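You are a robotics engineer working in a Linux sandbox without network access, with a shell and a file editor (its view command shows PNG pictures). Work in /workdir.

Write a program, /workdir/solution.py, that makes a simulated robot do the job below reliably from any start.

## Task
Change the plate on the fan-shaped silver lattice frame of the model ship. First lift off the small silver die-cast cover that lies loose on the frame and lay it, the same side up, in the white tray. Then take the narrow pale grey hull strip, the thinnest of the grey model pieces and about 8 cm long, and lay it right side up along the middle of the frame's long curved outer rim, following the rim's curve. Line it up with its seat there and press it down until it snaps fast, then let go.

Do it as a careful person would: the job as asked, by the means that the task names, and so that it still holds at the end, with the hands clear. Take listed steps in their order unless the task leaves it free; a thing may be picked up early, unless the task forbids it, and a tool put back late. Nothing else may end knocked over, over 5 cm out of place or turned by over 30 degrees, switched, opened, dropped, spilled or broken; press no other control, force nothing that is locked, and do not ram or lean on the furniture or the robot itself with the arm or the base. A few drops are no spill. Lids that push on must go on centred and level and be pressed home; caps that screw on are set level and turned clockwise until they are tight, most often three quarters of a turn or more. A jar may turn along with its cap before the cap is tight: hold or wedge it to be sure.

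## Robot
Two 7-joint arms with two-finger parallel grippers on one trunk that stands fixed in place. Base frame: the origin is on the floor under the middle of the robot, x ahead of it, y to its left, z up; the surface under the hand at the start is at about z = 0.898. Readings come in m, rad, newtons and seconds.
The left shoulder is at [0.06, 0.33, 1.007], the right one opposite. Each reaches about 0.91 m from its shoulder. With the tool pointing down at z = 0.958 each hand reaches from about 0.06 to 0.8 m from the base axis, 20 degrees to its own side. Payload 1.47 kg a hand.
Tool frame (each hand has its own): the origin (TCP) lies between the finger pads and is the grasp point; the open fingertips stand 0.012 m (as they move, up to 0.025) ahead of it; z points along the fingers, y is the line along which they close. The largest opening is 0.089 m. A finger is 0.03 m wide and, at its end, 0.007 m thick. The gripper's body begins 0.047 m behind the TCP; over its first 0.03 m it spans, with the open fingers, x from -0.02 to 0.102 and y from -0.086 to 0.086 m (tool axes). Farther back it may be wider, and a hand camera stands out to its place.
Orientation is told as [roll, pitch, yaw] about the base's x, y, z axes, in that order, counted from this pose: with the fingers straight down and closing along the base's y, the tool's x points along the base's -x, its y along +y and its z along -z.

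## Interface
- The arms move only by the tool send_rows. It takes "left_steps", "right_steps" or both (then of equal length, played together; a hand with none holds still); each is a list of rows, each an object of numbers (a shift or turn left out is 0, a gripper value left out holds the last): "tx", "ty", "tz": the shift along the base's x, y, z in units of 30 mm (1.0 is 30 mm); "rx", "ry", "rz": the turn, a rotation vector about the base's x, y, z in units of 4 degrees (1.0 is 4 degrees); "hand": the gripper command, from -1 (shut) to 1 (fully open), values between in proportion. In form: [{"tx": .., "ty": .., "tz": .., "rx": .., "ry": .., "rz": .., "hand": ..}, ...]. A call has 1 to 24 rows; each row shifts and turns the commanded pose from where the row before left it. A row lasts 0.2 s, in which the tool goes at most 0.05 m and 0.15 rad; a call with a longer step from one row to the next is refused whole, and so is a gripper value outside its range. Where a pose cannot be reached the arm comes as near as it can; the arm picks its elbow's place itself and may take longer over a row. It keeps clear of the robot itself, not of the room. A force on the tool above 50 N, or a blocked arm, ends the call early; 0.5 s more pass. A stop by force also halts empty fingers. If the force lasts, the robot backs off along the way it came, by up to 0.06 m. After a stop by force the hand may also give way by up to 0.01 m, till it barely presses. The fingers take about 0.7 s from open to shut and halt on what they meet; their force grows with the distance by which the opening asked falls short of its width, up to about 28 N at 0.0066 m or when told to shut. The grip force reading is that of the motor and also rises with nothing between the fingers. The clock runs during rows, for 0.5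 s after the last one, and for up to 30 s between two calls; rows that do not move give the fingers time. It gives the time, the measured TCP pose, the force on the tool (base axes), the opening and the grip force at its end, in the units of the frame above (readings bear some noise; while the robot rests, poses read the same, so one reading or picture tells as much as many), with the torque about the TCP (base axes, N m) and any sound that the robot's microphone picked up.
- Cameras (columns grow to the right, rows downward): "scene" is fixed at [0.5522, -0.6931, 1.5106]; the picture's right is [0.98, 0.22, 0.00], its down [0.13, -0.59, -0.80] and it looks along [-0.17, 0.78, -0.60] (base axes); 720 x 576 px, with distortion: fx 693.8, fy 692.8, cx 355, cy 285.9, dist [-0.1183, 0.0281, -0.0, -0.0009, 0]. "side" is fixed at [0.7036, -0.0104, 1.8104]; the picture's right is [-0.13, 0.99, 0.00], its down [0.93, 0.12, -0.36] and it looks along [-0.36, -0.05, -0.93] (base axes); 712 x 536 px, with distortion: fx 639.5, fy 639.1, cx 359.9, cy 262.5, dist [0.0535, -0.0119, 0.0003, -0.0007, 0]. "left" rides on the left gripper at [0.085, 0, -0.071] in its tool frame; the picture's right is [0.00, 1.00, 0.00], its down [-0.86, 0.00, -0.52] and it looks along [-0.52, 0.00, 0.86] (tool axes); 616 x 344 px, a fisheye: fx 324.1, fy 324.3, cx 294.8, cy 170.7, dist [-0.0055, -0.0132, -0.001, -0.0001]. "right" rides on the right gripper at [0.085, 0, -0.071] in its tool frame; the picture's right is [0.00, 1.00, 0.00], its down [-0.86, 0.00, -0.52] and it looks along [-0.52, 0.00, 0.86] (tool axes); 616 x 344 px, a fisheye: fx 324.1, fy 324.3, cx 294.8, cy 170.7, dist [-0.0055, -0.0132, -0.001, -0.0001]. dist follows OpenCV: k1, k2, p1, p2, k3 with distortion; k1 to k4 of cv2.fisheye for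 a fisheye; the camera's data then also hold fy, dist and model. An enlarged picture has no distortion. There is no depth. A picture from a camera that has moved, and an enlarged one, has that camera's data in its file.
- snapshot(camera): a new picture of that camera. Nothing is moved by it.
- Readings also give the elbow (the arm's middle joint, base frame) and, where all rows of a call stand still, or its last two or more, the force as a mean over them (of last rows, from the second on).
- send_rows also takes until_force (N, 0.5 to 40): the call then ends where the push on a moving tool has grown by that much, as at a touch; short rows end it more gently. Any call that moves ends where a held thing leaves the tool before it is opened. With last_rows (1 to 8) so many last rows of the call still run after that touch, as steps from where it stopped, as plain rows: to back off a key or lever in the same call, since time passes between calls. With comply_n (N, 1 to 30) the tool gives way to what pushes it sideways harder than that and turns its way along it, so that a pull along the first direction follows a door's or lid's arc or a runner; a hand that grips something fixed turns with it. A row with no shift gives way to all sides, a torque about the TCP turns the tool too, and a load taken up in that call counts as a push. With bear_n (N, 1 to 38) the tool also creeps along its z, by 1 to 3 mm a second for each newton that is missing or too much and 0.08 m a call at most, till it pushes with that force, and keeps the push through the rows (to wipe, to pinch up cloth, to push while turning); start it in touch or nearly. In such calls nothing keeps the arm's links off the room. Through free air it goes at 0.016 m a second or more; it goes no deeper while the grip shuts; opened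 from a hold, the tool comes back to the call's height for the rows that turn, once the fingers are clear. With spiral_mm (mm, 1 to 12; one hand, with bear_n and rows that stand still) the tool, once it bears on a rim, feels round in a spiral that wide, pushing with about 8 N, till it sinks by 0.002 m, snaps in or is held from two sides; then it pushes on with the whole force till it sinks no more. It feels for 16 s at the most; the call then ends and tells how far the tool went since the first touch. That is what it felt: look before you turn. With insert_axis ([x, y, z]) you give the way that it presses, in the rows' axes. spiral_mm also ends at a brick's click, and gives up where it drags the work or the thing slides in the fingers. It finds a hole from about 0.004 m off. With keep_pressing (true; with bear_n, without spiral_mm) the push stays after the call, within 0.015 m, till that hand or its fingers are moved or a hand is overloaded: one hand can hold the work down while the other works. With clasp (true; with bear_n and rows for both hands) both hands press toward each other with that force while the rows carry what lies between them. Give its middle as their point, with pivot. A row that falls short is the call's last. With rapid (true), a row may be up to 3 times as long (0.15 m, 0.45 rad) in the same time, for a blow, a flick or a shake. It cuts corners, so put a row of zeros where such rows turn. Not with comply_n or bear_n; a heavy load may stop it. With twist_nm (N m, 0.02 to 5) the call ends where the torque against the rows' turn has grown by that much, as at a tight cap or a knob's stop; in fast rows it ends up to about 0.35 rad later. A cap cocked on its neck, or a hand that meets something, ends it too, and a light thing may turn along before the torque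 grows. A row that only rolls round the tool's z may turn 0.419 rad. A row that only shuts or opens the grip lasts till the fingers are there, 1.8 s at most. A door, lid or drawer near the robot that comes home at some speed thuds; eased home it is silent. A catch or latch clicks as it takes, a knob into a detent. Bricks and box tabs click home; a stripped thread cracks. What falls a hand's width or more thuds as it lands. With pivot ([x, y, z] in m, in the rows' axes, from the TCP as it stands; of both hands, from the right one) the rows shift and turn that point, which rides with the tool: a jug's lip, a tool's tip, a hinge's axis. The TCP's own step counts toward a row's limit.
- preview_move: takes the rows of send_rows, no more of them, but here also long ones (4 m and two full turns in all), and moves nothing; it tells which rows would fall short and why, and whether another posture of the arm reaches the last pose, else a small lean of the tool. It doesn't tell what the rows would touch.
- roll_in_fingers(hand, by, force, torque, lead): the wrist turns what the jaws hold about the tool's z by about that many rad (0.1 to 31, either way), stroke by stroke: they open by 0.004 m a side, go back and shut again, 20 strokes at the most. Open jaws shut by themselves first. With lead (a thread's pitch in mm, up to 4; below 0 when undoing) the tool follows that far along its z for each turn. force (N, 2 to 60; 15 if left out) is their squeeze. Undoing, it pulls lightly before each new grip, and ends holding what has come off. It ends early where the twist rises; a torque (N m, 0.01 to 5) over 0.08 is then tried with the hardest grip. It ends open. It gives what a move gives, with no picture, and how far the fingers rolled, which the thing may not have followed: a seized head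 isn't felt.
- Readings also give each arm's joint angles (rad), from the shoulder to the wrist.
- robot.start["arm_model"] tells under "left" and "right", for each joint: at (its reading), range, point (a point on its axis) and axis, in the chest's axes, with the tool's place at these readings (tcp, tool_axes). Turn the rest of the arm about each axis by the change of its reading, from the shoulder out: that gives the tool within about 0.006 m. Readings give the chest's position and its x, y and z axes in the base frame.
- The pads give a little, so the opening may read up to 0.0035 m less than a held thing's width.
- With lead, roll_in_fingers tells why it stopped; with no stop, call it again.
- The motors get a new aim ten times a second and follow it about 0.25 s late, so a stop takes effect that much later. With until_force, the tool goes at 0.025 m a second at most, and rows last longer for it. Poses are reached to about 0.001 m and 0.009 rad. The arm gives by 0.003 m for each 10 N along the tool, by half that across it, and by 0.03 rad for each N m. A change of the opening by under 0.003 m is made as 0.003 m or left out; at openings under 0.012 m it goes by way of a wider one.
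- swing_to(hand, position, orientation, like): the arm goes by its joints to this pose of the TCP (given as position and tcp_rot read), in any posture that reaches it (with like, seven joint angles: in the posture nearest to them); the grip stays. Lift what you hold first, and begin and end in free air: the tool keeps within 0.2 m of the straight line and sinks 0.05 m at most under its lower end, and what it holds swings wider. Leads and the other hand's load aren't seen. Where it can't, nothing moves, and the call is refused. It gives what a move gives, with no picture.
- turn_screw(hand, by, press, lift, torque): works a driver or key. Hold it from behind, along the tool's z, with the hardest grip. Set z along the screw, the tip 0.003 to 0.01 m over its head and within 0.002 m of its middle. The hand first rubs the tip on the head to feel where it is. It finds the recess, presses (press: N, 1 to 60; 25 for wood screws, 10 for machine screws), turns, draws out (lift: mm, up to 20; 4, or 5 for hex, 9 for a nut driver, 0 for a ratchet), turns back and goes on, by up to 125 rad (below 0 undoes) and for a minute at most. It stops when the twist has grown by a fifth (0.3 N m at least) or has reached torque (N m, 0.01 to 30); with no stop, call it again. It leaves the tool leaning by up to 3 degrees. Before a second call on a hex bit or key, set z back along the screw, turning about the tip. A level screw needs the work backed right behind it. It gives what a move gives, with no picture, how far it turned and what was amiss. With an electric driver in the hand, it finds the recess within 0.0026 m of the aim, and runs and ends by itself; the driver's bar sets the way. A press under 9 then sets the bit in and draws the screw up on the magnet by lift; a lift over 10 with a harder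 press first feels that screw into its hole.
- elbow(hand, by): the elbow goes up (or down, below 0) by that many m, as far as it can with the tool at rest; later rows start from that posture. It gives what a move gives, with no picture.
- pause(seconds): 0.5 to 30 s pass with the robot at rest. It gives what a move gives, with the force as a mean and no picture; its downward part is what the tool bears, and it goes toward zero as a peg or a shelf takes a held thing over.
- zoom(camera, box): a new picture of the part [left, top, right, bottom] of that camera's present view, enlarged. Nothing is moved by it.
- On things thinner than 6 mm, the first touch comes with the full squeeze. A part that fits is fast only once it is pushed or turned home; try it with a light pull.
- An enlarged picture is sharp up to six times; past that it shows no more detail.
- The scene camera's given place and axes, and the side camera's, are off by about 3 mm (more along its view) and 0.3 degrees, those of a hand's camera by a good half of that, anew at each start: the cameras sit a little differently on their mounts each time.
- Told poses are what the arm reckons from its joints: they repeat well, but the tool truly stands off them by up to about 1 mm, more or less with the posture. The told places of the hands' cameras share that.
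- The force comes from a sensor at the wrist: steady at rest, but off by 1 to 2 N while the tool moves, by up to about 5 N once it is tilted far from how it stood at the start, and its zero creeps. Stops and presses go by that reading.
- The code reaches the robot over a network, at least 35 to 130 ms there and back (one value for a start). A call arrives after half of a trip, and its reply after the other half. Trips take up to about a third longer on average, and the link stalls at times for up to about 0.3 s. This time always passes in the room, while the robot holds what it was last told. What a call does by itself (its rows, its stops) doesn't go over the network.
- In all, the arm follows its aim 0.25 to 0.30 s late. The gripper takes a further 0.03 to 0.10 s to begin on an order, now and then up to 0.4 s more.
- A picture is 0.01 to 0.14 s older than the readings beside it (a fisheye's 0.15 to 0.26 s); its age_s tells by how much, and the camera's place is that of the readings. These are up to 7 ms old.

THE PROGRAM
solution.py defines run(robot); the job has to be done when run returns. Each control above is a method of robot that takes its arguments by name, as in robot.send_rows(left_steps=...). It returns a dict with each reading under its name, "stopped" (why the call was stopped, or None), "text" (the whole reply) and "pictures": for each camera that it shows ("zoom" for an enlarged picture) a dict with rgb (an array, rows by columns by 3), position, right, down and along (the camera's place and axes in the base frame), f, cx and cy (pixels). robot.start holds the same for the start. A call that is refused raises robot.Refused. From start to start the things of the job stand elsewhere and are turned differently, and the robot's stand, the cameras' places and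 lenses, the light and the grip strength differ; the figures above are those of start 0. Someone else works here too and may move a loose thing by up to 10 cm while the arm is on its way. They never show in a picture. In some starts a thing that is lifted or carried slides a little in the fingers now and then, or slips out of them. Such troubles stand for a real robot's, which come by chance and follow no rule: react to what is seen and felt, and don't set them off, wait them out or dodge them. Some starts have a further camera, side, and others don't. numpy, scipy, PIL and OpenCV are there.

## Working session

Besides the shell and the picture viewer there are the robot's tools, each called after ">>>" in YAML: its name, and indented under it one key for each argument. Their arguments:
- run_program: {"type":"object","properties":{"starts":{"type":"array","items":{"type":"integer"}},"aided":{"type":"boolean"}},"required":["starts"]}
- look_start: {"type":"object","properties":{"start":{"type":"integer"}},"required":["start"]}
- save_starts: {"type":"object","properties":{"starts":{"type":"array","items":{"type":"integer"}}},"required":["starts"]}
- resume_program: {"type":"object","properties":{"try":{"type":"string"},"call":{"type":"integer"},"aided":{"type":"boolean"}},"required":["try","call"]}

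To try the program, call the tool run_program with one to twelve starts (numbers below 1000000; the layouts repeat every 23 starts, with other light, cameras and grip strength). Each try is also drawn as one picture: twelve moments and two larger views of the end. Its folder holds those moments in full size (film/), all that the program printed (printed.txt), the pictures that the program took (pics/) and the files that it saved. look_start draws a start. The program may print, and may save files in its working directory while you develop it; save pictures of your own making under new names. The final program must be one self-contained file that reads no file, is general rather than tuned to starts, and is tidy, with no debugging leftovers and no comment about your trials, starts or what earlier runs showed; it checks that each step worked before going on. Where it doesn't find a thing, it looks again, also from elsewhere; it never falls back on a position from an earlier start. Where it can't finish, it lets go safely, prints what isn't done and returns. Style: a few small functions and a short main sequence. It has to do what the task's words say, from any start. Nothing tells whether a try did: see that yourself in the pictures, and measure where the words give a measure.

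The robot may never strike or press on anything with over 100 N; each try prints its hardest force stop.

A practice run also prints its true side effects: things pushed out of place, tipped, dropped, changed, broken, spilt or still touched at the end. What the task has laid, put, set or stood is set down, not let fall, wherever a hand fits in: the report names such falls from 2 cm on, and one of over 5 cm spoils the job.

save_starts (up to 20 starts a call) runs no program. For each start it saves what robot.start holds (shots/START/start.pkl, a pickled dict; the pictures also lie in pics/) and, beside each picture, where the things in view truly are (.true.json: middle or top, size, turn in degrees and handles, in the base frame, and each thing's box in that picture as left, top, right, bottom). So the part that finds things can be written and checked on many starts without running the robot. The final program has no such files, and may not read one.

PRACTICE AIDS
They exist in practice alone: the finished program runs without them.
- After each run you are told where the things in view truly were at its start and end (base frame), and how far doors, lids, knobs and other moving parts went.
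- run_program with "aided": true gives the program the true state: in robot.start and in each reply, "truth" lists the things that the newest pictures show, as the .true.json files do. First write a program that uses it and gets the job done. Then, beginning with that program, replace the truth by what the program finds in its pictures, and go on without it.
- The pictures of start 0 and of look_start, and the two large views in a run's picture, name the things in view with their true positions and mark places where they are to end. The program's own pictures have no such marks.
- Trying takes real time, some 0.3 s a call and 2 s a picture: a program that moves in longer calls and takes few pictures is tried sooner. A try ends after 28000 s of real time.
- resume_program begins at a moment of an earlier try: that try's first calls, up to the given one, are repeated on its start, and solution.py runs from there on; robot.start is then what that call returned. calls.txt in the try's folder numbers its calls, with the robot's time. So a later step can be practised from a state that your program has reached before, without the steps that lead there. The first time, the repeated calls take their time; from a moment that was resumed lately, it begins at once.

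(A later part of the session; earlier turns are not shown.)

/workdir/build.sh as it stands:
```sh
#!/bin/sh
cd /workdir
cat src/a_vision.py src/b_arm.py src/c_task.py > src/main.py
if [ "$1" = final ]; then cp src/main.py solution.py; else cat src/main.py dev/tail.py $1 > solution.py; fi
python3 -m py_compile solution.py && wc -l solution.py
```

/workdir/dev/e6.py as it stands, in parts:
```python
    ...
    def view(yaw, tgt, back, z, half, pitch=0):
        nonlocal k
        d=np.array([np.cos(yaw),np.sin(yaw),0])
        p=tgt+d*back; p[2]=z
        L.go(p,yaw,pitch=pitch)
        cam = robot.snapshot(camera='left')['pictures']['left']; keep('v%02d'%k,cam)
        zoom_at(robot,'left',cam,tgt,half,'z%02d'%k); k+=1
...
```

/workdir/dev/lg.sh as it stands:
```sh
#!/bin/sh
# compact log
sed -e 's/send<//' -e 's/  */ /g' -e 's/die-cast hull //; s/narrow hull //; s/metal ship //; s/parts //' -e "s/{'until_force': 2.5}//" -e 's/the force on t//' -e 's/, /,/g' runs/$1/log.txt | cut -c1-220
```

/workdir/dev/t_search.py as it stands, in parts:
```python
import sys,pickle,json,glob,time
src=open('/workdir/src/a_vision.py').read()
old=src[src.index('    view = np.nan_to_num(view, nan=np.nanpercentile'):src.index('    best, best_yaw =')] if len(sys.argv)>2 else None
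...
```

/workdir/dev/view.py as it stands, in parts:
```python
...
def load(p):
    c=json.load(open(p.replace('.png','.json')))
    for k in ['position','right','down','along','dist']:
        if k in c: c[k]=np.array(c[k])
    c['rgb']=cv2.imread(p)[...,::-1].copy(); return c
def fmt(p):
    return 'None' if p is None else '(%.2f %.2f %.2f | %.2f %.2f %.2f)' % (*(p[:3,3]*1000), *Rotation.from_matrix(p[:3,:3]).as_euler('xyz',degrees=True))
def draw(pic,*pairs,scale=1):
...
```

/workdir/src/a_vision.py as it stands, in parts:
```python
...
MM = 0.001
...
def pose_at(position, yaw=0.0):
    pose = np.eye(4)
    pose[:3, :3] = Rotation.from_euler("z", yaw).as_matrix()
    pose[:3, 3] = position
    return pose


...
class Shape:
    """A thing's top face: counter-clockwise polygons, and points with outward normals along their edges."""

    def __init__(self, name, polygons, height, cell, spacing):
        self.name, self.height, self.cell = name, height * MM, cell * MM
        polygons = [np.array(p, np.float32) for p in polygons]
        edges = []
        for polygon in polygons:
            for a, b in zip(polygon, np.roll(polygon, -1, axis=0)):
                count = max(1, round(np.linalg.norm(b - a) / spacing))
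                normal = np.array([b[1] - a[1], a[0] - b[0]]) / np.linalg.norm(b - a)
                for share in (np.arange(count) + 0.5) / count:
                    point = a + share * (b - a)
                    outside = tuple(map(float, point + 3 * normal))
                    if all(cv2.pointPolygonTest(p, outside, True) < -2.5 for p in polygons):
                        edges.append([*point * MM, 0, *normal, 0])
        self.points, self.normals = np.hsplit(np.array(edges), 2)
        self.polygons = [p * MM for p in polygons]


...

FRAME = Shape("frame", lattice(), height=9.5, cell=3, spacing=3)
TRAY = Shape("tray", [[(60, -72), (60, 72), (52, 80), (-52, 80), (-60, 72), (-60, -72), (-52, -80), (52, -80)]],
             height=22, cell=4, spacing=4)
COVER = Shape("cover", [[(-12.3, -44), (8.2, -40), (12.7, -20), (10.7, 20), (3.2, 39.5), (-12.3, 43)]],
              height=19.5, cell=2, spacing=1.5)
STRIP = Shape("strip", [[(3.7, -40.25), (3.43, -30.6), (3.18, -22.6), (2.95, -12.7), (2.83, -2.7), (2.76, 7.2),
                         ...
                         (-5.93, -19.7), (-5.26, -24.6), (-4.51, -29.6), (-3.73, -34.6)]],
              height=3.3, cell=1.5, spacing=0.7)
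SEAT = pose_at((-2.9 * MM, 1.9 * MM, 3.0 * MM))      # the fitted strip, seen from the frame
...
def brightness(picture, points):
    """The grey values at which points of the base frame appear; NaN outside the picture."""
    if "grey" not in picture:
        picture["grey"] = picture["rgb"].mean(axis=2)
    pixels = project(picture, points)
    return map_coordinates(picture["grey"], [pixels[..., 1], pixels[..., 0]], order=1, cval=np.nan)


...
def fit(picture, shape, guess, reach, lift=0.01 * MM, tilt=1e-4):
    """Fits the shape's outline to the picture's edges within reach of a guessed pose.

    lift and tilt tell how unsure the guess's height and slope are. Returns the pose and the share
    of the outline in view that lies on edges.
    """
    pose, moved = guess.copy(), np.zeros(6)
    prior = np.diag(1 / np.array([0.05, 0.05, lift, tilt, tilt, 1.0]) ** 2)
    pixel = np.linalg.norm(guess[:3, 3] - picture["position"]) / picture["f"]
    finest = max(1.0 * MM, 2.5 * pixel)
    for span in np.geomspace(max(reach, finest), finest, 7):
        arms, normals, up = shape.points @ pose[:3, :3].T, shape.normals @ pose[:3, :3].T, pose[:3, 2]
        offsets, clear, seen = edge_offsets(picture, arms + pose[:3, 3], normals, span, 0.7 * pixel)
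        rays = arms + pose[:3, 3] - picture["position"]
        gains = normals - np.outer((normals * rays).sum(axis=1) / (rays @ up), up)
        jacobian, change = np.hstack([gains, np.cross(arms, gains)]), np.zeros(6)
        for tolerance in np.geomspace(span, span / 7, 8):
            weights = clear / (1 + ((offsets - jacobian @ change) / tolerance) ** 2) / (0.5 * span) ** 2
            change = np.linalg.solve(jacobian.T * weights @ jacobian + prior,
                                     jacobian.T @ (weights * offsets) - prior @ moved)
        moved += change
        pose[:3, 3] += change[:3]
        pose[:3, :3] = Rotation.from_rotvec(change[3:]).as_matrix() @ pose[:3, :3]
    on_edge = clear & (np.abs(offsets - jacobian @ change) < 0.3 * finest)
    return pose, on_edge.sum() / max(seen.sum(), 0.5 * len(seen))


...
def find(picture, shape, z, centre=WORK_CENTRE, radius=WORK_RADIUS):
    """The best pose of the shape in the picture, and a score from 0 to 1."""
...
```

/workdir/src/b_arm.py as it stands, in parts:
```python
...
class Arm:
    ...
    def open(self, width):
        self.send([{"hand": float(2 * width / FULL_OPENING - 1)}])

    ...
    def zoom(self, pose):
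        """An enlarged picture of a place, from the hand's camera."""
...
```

```bash
cd /workdir && python3 - <<'E'
exec(open('/workdir/dev/view.py').read())
ims=[]
for r in ('015_start1','015_start2','015_start3'):
    fs=sorted(glob.glob(f'/workdir/runs/{r}/pics/*.png'))[4:]
    ims+= [cv2.imread(fs[1]), cv2.resize(cv2.imread(fs[2]),(430,344)), cv2.resize(cv2.imread(fs[4]),(457,344))]
    z=load(fs[0]); p,s=find(z,COVER,0.9175,(z['position'][0],z['position'][1]-0.085),0.075); ims.append(cv2.resize(draw(z,(COVER,p)),(344,344)))
cv2.imwrite('/workdir/m0.png',np.vstack([np.hstack(ims[i:i+4]) for i in range(0,12,4)]))
E
```

```text
(no output)
```

View /workdir/m0.png

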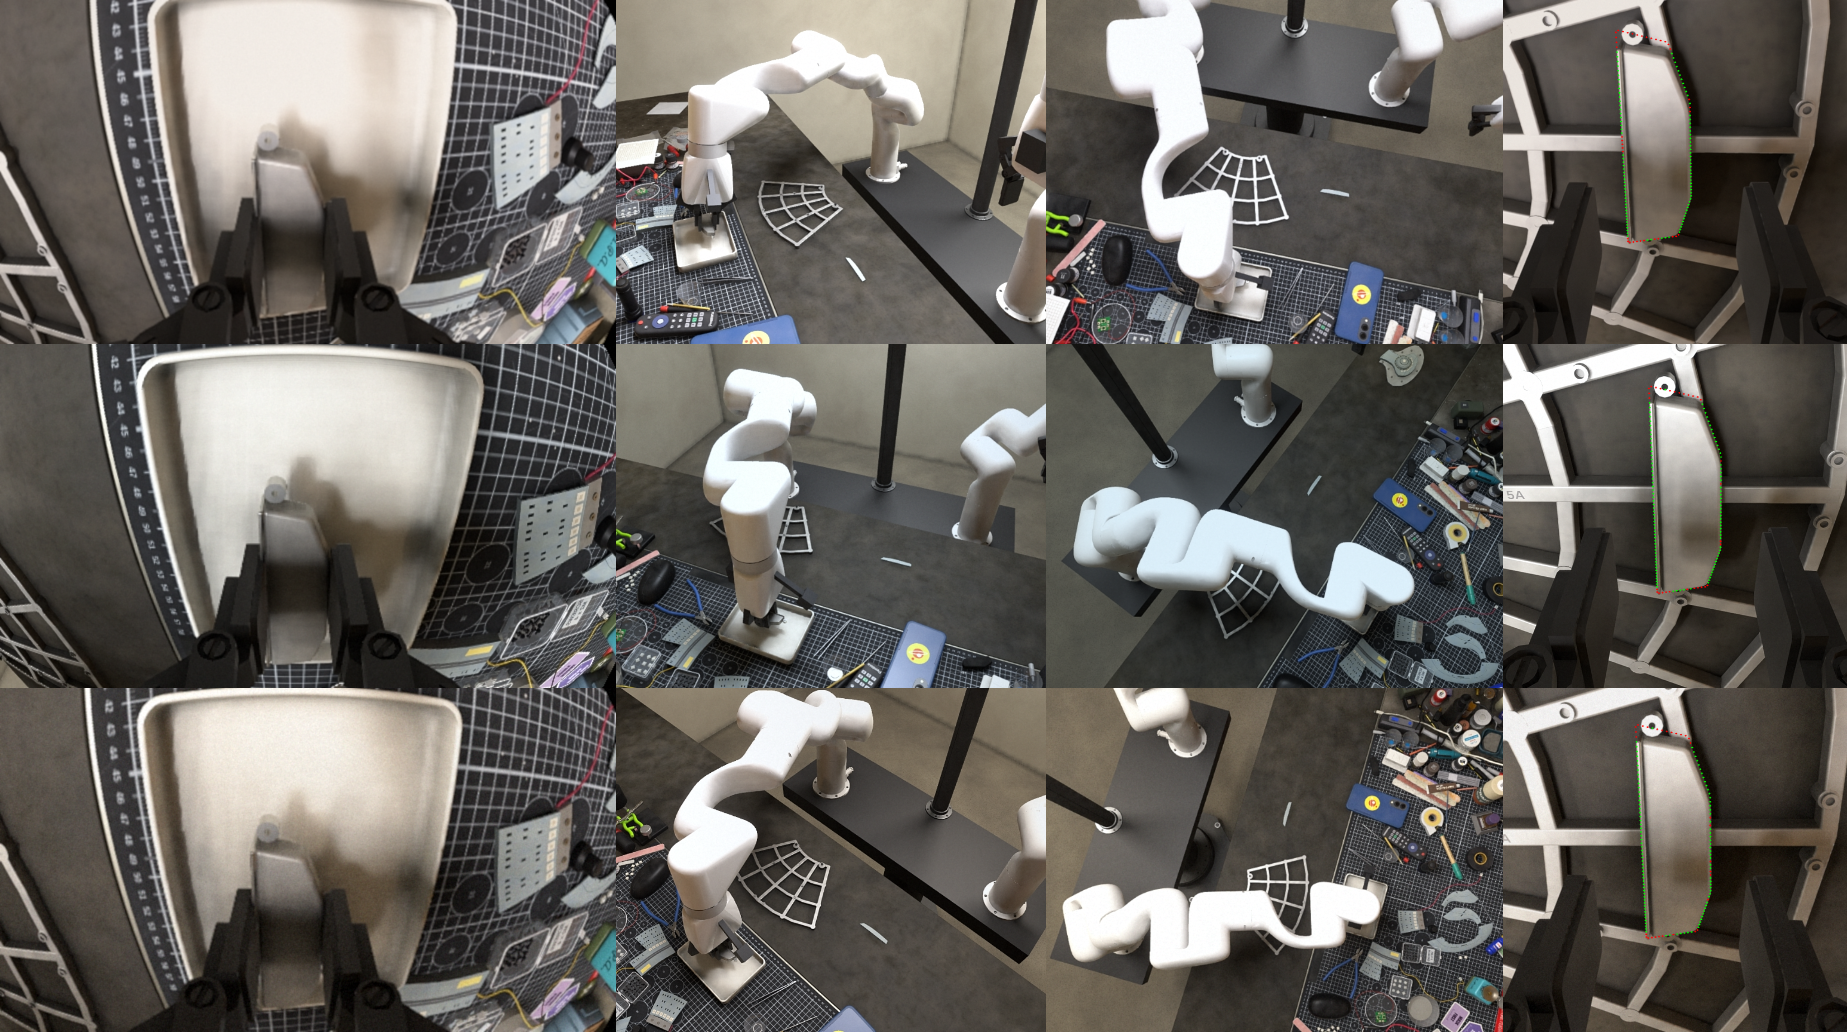

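```bash
cd /workdir && python3 - <<'E'
exec(open('/workdir/dev/view.py').read())
import pickle
ims=[]
L=[(load(sorted(glob.glob(f'/workdir/runs/{r}/pics/*zoom.png'))[0]),c) for r,c in (('015_start1',(0.482,-0.05)),('015_start2',(0.39,-0.192)),('014_start0',(0.42,-0.1)))]
L+=[(pickle.load(open('/workdir/runs/011_start0/my_z%02d.pkl'%k,'rb')),(0.4235,-0.103)) for k in (3,7,11)]
for z,c in L:
    f,s=fit(z,FRAME,pose_at((c[0]+0.0875,c[1],0.907)),0.012,lift=0.005,tilt=0.005)
    cp=f@pose_at((-0.0575,-0.0005,0.0105))
    xs=np.arange(-20,20.01,0.125); ys=np.arange(-52,52.01,0.125)
    G=np.stack(np.broadcast_arrays(xs[None]*1e-3,-ys[:,None]*1e-3,0),-1)@cp[:3,:3].T+cp[:3,3]
    im=np.nan_to_num(brightness(z,G)).astype(np.uint8); im=cv2.cvtColor(im,cv2.COLOR_GRAY2BGR)
    for g in range(-50,51,10):
        for h in range(-20,21,5): cv2.circle(im,(int((h+20)*8),int((52-g)*8)),1,(0,255,255),-1)
    P=(COVER.polygons[0]*1000); cv2.polylines(im,[np.c_[(P[:,0]+20)*8,(52-P[:,1])*8].astype(np.int32)],True,(0,0,255),1)
    ims.append(im); print(fmt(f),round(s,2))
cv2.imwrite('/workdir/m0.png',np.hstack(ims))
for r,c in (('015_start1',(0.72,0)),('015_start2',(0.67,-0.05)),('015_start3',(0.72,-0.05)),('015_start4',(0.67,0)),('014_start0',(0.62,-0.05))):
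    w=load(sorted(glob.glob(f'/workdir/runs/{r}/pics/*right.png'))[1])
    print(r,[ (lambda p,s:'%.0f,%.0f,%.0f:%.2f'%(*(p[:3,3]-(*c,0.92))*1000,s))(*fit(w,TRAY,pose_at((c[0]+dx,c[1]+dy,0.92)),0.02,lift=0.003,tilt=0.005)) for dx,dy in ((0,0),(0.01,0.01),(-0.012,-0.012),(0,0.04),(0,-0.04),(0.04,0),(-0.04,0))])
E
```

```text
(570.58 -50.43 905.37 | 0.07 0.08 -0.18) 0.59
(481.42 -189.16 907.43 | 0.23 0.05 -0.20) 0.55
(511.83 -101.94 901.62 | 0.00 0.05 -0.09) 0.58
(510.53 -103.05 910.59 | 0.13 0.30 -0.96) 0.65
(511.85 -105.93 911.19 | -0.03 0.22 -0.97) 0.65
(515.14 -103.77 911.26 | 0.09 -0.12 -0.92) 0.66
015_start1 ['-1,1,-0:0.69', '-1,1,-0:0.69', '-1,1,-0:0.69', '-1,25,-0:0.66', '-1,-22,-0:0.51', '42,-12,-1:0.07', '-21,5,3:0.43']
015_start2 ['1,4,1:0.67', '1,4,1:0.67', '1,-4,1:0.51', '1,32,1:0.65', '1,-21,1:0.47', '42,2,2:0.15', '-53,2,3:0.15']
015_start3 ['-4,-0,1:0.72', '-4,-0,1:0.71', '-4,-0,1:0.72', '-3,26,1:0.62', '-4,-21,1:0.50', '37,-7,2:0.16', '-54,-0,1:0.14']
015_start4 ['-2,-0,0:0.66', '-2,20,0:0.67', '-2,-0,0:0.67', '-2,24,0:0.66', '-2,-27,0:0.46', '36,-2,3:0.18', '-24,14,2:0.11']
014_start0 ['2,-1,-5:0.74', '2,-1,-5:0.74', '2,-1,-5:0.74', '2,36,-6:0.61', '2,-26,-5:0.50', '30,7,-3:0.15', '-47,-3,-5:0.17']
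```

View /workdir/m0.png

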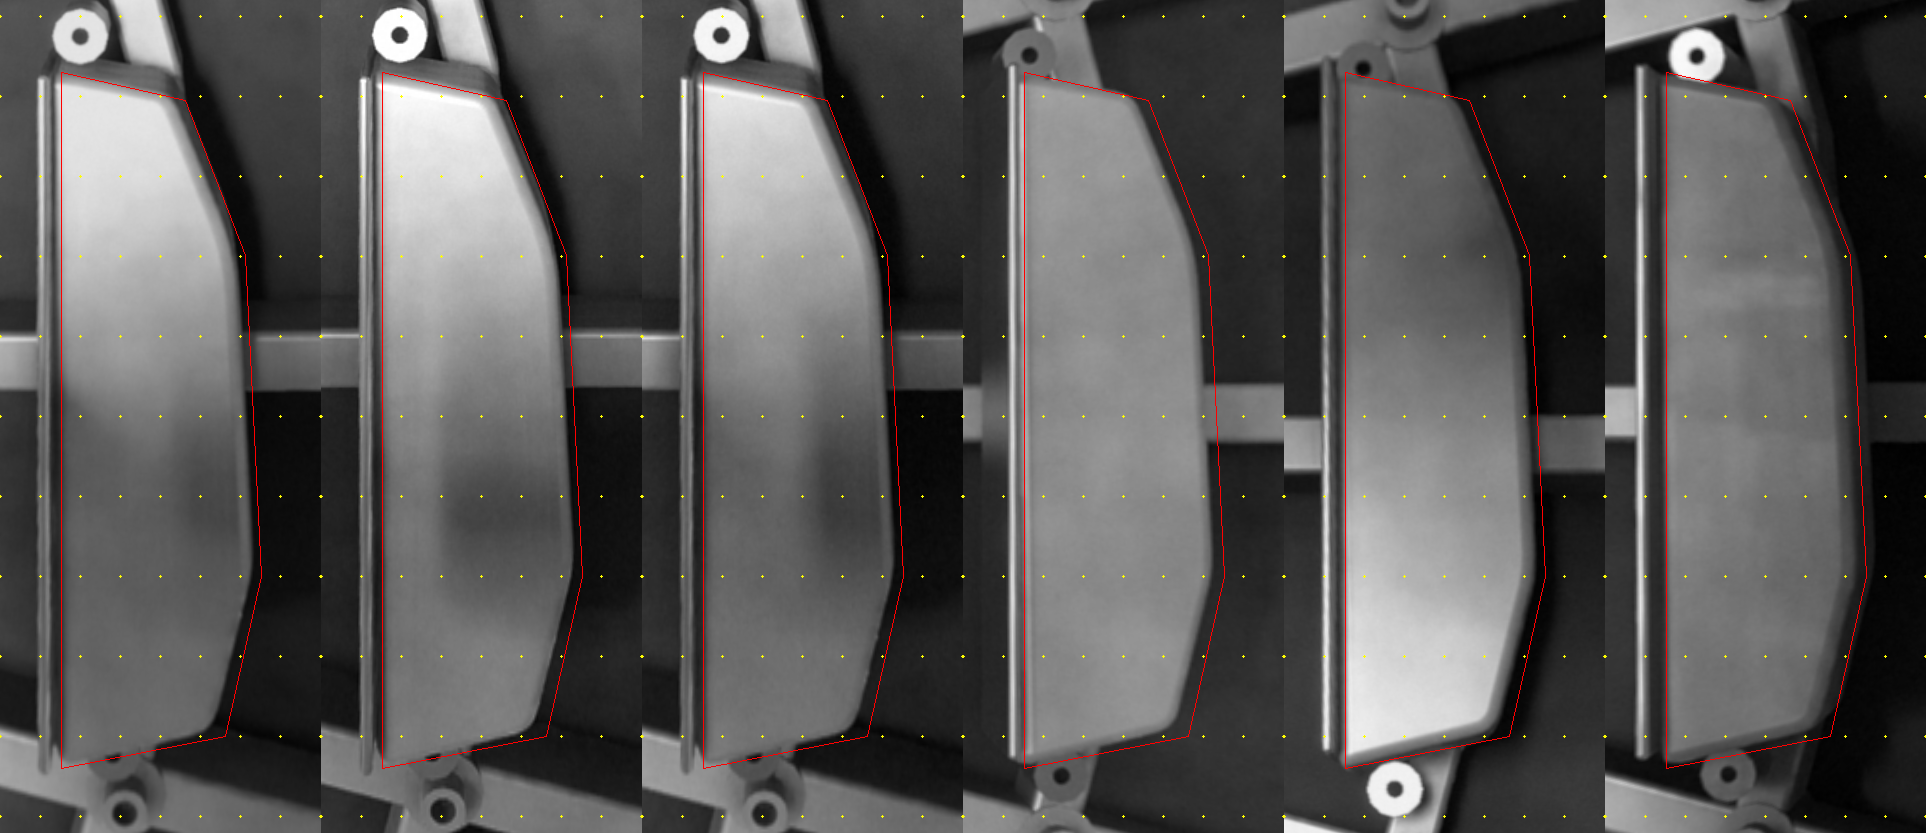

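```bash
cd /workdir && python3 - <<'E'
p='/workdir/src/a_vision.py'; s=open(p).read()
s=s.replace('''    """A thing's top face: counter-clockwise polygons, and points with outward normals along their edges."""

    def __init__(self, name, polygons, height, cell, spacing):
        self.name, self.height, self.cell = name, height * MM, cell * MM
''','''    """A thing's top face: counter-clockwise polygons, and points with outward normals along their edges.

    All in millimetres: its height over the table, the cell size at which it is searched for,
    the spacing of the points, and the width of its edges.
    """

    def __init__(self, name, polygons, height, cell, spacing, edge):
        self.name, self.height, self.cell, self.edge = name, height * MM, cell * MM, edge * MM
''')
s=s.replace("height=9.5, cell=3, spacing=3)","height=9, cell=3, spacing=3, edge=1)").replace("height=22, cell=4, spacing=4)","height=22, cell=4, spacing=4, edge=4)")
s=s.replace("[[(-12.3, -44), (8.2, -40), (12.7, -20), (10.7, 20), (3.2, 39.5), (-12.3, 43)]]","[[(-13.2, -44), (8.6, -39.7), (13.5, -18.5), (11.5, 20.5), (3.5, 39.3), (-13.2, 43.3)]]")
s=s.replace("height=19.5, cell=2, spacing=1.5)","height=19.5, cell=2, spacing=1.5, edge=2.5)").replace("height=3.3, cell=1.5, spacing=0.7)","height=3.3, cell=1.5, spacing=0.7, edge=1)")
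s=s.replace("finest = max(1.0 * MM, 2.5 * pixel)","finest = max(shape.edge, 2.5 * pixel)")
open(p,'w').write(s)
E
./build.sh; python3 - <<'E'
exec(open('/workdir/dev/view.py').read())
import pickle
for r,c in (('015_start1',(0.72,0)),('015_start2',(0.67,-0.05)),('015_start3',(0.72,-0.05)),('015_start4',(0.67,0)),('014_start0',(0.62,-0.05))):
    w=load(sorted(glob.glob(f'/workdir/runs/{r}/pics/*right.png'))[1])
    print(r,[ (lambda p,s:'%.0f,%.0f,%.0f:%.2f'%(*(p[:3,3]-(*c,0.92))*1000,s))(*fit(w,TRAY,pose_at((c[0]+dx,c[1]+dy,0.92)),0.02,lift=0.003,tilt=0.005)) for dx,dy in ((0,0),(0.01,0.01),(-0.012,-0.012),(0,0.04),(0,0.07),(0,-0.04),(0.04,0),(-0.04,0))])
for r in ('015_start1','015_start2','015_start3','015_start4','014_start0'):
    for f in sorted(glob.glob(f'/workdir/runs/{r}/pics/*zoom.png'))[:1 if r[-1] in '40' else 3]:
        z=load(f); p,s=find(z,COVER,0.9175,(z['position'][0],z['position'][1]-0.085),0.075); print(f[14:],fmt(p),round(s,2))
E
dev/lg.sh 015_start4 | sed -n '26,200p'
```

```text
609 solution.py
015_start1 ['-1,1,-0:0.77', '-1,1,-0:0.77', '-1,1,-0:0.77', '-1,24,-0:0.71', '-1,70,-0:0.66', '-1,-4,-0:0.67', '36,-2,3:0.31', '-9,4,0:0.22']
015_start2 ['1,5,1:0.75', '1,5,1:0.75', '1,4,1:0.74', '1,30,1:0.69', '1,80,1:0.55', '1,0,1:0.65', '43,2,3:0.27', '-53,0,2:0.18']
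015_start3 ['-4,0,1:0.75', '-4,0,1:0.75', '-4,0,1:0.75', '-3,26,1:0.68', '-3,72,1:0.59', '-4,0,1:0.75', '37,-5,3:0.29', '-64,7,7:0.22']
015_start4 ['-2,-0,0:0.64', '-2,19,0:0.55', '-2,-0,0:0.66', '-2,19,0:0.55', '-2,78,0:0.54', '-2,-1,0:0.66', '34,-6,-0:0.31', '-23,12,-2:0.15']
014_start0 ['2,-1,-5:0.80', '2,-1,-5:0.80', '2,-1,-5:0.80', '2,36,-5:0.65', '2,87,-5:0.49', '2,-53,-5:0.52', '28,14,-1:0.18', '-38,-1,-5:0.34']
015_start1/pics/005_zoom.png (511.05 -50.80 916.14 | 0.06 0.01 -0.27) 0.64
015_start1/pics/032_zoom.png (510.63 -49.59 916.25 | 0.04 0.01 -1.72) 0.63
015_start1/pics/061_zoom.png (508.27 -55.64 915.23 | 0.04 0.01 -3.31) 0.64
015_start2/pics/005_zoom.png (421.90 -189.97 917.32 | 0.04 0.01 -0.21) 0.7
015_start2/pics/040_zoom.png (422.23 -189.67 916.97 | 0.03 0.01 -1.87) 0.67
015_start2/pics/068_zoom.png (422.74 -189.46 918.64 | 0.02 0.01 -3.06) 0.62
015_start3/pics/005_zoom.png (508.70 -99.61 919.46 | 0.03 0.01 -0.29) 0.7
015_start3/pics/041_zoom.png (504.88 -100.83 920.17 | 0.02 0.01 -2.55) 0.69
015_start3/pics/068_zoom.png (501.78 -89.05 925.74 | -0.03 0.00 -4.45) 0.44
015_start4/pics/005_zoom.png (419.28 -161.78 916.84 | 0.03 0.01 -0.17) 0.73
014_start0/pics/005_zoom.png (452.32 -102.49 912.16 | 0.07 0.01 -0.20) 0.63
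 11 23.6 R move n=15 p=[660.5,-9.3,952.9] rot=[1.4,0.6,-90.3] F=[-0.2,-0.5,0.4] op=25.0 g=28 
 TRUE cover ([0.661,-0.014,0.931],-91.0,1)
 12 snapshot {'camera': 'right'}
 find tray (668.1 -0.1 920.4 | -0.10 -0.02 -0.17) 0.48
 13 29.3 R touch_down n=24  p=[660.7,-9.1,931.9] rot=[1.3,0.5,-90.3] F=[0.1,0.0,0.7] op=25.0 g=28 STOP  
 TRUE cover ([0.661,-0.014,0.91],-92.0,1)
 14 30.7 R touch_down n=14  p=[660.6,-9.2,931.9] rot=[1.3,0.5,-90.3] F=[0.2,-0.2,0.7] op=25.0 g=28 STOP  
 15 31.7 R open n=1 p=[660.6,-9.2,931.8] rot=[1.3,0.5,-90.3] F=[-0.1,-0.2,0.0] op=33.5 g=0 
 TRUE cover ([0.661,-0.015,0.909],-92.0,0)
 16 33.1 R move n=4 p=[660.8,-9.9,947.1] rot=[1.3,0.5,-90.3] F=[0.1,-0.3,0.4] op=33.5 g=0 
 17 34.7 R move n=1 p=[660.9,-9.1,982.3] rot=[1.3,0.5,-90.3] F=[-0.4,-0.3,0.7] op=33.5 g=0 
 18 snapshot {'camera': 'right'}
 find tray (668.8 -1.4 918.7 | -0.11 0.01 -0.19) 0.56
 find cover (659.3 -7.1 921.2 | -0.07 -0.01 -2.86) 0.33
 19 snapshot {'camera': 'scene'}
 find strip (404.3 207.7 902.1 | 0.06 0.03 -0.36) 0.98
 find strip (353.3 -167.2 900.5 | 0.02 -0.04 88.63) 0.68
 20 snapshot {'camera': 'left'}
 find strip (399.2 199.3 904.0 | -0.04 -0.04 0.01) 0.96
 21 snapshot {'camera': 'side'}
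 find strip (403.7 198.0 901.4 | 0.00 0.00 -0.28) 0.98
 find frame (484.8 -159.0 911.7 | 0.23 0.21 -0.33) 0.82
 find frame (479.2 -159.9 906.4 | -0.25 -0.12 -0.05) 0.62
 find frame None 0.00
 find frame (482.6 -162.2 908.8 | -0.03 0.00 -0.12) 0.33
 22 42.3 R open n=1 p=[661.0,-9.3,983.5] rot=[1.1,0.9,-90.3] F=[-0.1,-0.5,0.2] op=23.8 g=0 
 23 45.5 R move n=9 p=[403.8,196.9,956.6] rot=[0.4,0.0,-90.1] F=[0.0,-0.6,0.5] op=23.8 g=0 
 24 zoom {'camera': 'right','box': [161,122,421,252]}
 find strip (400.2 199.8 899.6 | -0.06 -0.02 -0.20) 0.93
 25 47.0 R move n=3 p=[398.1,199.9,934.5] rot=[0.0,-0.3,-90.1] F=[-0.1,-0.1,0.5] op=23.8 g=0 
 26 50.7 R touch_down n=22  p=[398.7,200.2,922.4] rot=[0.0,-0.3,-90.1] F=[-0.2,-1.1,0.7] op=23.8 g=0 STOP  
 27 52.0 R touch_down n=10  p=[398.8,200.2,922.4] rot=[0.0,-0.3,-90.1] F=[-0.3,-0.8,0.7] op=23.8 g=0 STOP  
 28 52.8 R pick_strip n=1 p=[398.9,200.3,922.3] rot=[0.0,-0.2,-90.1] F=[-0.2,-1.0,1.9] op=23.8 g=0 
 29 54.1 R open n=1 p=[398.6,200.4,922.2] rot=[0.0,-0.1,-90.0] F=[0.1,-0.3,0.7] op=9.7 g=18 
 TRUE strip ([0.398,0.198,0.899],-91.0,0)
 30 55.8 R move n=5 p=[398.6,200.1,941.2] rot=[0.0,-0.1,-90.1] F=[-0.4,-0.5,0.5] op=9.7 g=19 
 TRUE strip ([0.398,0.198,0.918],-91.0,0)
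 31 60.9 R move n=19 p=[453.0,-156.1,941.5] rot=[0.0,-0.1,-90.0] F=[-0.1,-0.2,0.4] op=9.7 g=18 
 TRUE strip ([0.453,-0.158,0.918],-91.0,0)
 32 snapshot {'camera': 'right'}
 fit frame (484.8 -159.0 911.7 | 0.00 0.00 -0.33) -> (477.9 -160.8 905.7 | -0.18 0.04 -0.09) 0.65
 33 62.1 R move n=1 p=[446.4,-158.3,942.1] rot=[-0.3,0.3,-90.0] F=[0.4,-0.5,0.2] op=9.7 g=18 
 TRUE strip ([0.447,-0.16,0.919],-91.0,0)
 34 snapshot {'camera': 'right'}
 TRUE strip ([0.447,-0.16,0.919],-91.0,1)
 fit frame (477.9 -160.8 905.7 | -0.18 0.04 -0.09) -> (478.4 -161.1 905.2 | -0.06 0.17 -0.18) 0.65
 35 zoom {'camera': 'right','box': [166,172,426,302]}
 fit frame (478.4 -161.1 905.2 | -0.06 0.17 -0.18) -> (478.5 -161.3 905.3 | -0.10 0.19 -0.13) 0.38
 fit strip (447.9 -158.8 919.5 | 0.34 0.27 -0.20) -> (446.8 -158.1 919.4 | 0.32 0.27 -1.12) 0.65
 36 63.6 R move n=3 p=[475.2,-160.2,937.9] rot=[-0.2,-0.1,-89.1] F=[0.1,-0.3,0.5] op=9.7 g=18 
 TRUE strip ([0.476,-0.162,0.915],-90.0,0)
 37 64.5 R move n=1 p=[474.9,-158.4,935.8] rot=[0.3,0.2,-89.0] F=[-0.2,-0.5,0.1] op=9.7 g=18 
 TRUE strip ([0.475,-0.161,0.912],-90.0,0)
 38 66.1 R touch_down n=9  p=[475.1,-158.8,933.0] rot=[0.3,0.1,-89.0] F=[0.0,-0.7,1.0] op=9.7 g=18 STOP  
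 TRUE strip ([0.476,-0.161,0.91],-90.0,0)
 39 67.4 R touch_down n=6  p=[475.2,-158.7,933.0] rot=[0.3,0.1,-89.0] F=[-0.5,-0.6,1.6] op=9.7 g=19 STOP  
 40 68.8 R press_home n=4 {'bear_n': 14} p=[475.6,-158.5,932.7] rot=[0.6,0.2,-89.1] F=[-4.9,-2.1,14.5] op=9.7 g=19 
 TRUE strip ([0.476,-0.16,0.91],-90.0,0)
 41 71.9 R press_home n=2 {'bear_n': 14,'spiral_mm': 2} p=[476.2,-157.4,931.6] rot=[0.3,0.2,-89.0] F=[-0.5,-0.8,1.8] op=9.7 g=19 STOP it sank and bears again,or is held from two sides; the commanded pose is now the measu
 TRUE frame ([0.391,-0.159,0.903],-89.0,0)
 TRUE strip ([0.477,-0.16,0.909],-90.0,0)
 42 72.9 R open n=1 p=[476.2,-157.5,931.6] rot=[0.3,0.1,-89.0] F=[0.3,-0.3,0.7] op=18.7 g=0 
 43 74.3 R move n=4 p=[476.0,-157.5,947.1] rot=[0.3,0.2,-89.0] F=[0.1,-0.3,0.7] op=18.7 g=0 
 44 75.1 R move n=1 p=[476.0,-157.9,982.5] rot=[0.3,0.2,-89.0] F=[0.0,-0.2,0.2] op=18.7 g=0 
 45 snapshot {'camera': 'right'}
 fit frame (478.5 -161.3 905.3 | -0.10 0.19 -0.13) -> (479.2 -158.8 906.2 | -0.18 0.07 0.55) 0.78
 46 zoom {'camera': 'right','box': [162,103,422,233]}
 fit strip (476.3 -156.9 909.2 | -0.18 0.07 0.55) -> (477.3 -157.5 909.2 | -0.18 0.07 0.16) 0.98
 47 76.4 R move n=2 p=[476.5,-157.9,1048.5] rot=[0.3,0.2,-89.0] F=[0.1,-0.3,-0.5] op=18.7 g=0 
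 48 79.4 R move n=12 p=[329.4,-449.1,1168.0] rot=[0.1,-0.1,0.1] F=[0.4,-0.1,0.6] op=18.7 g=0 
```

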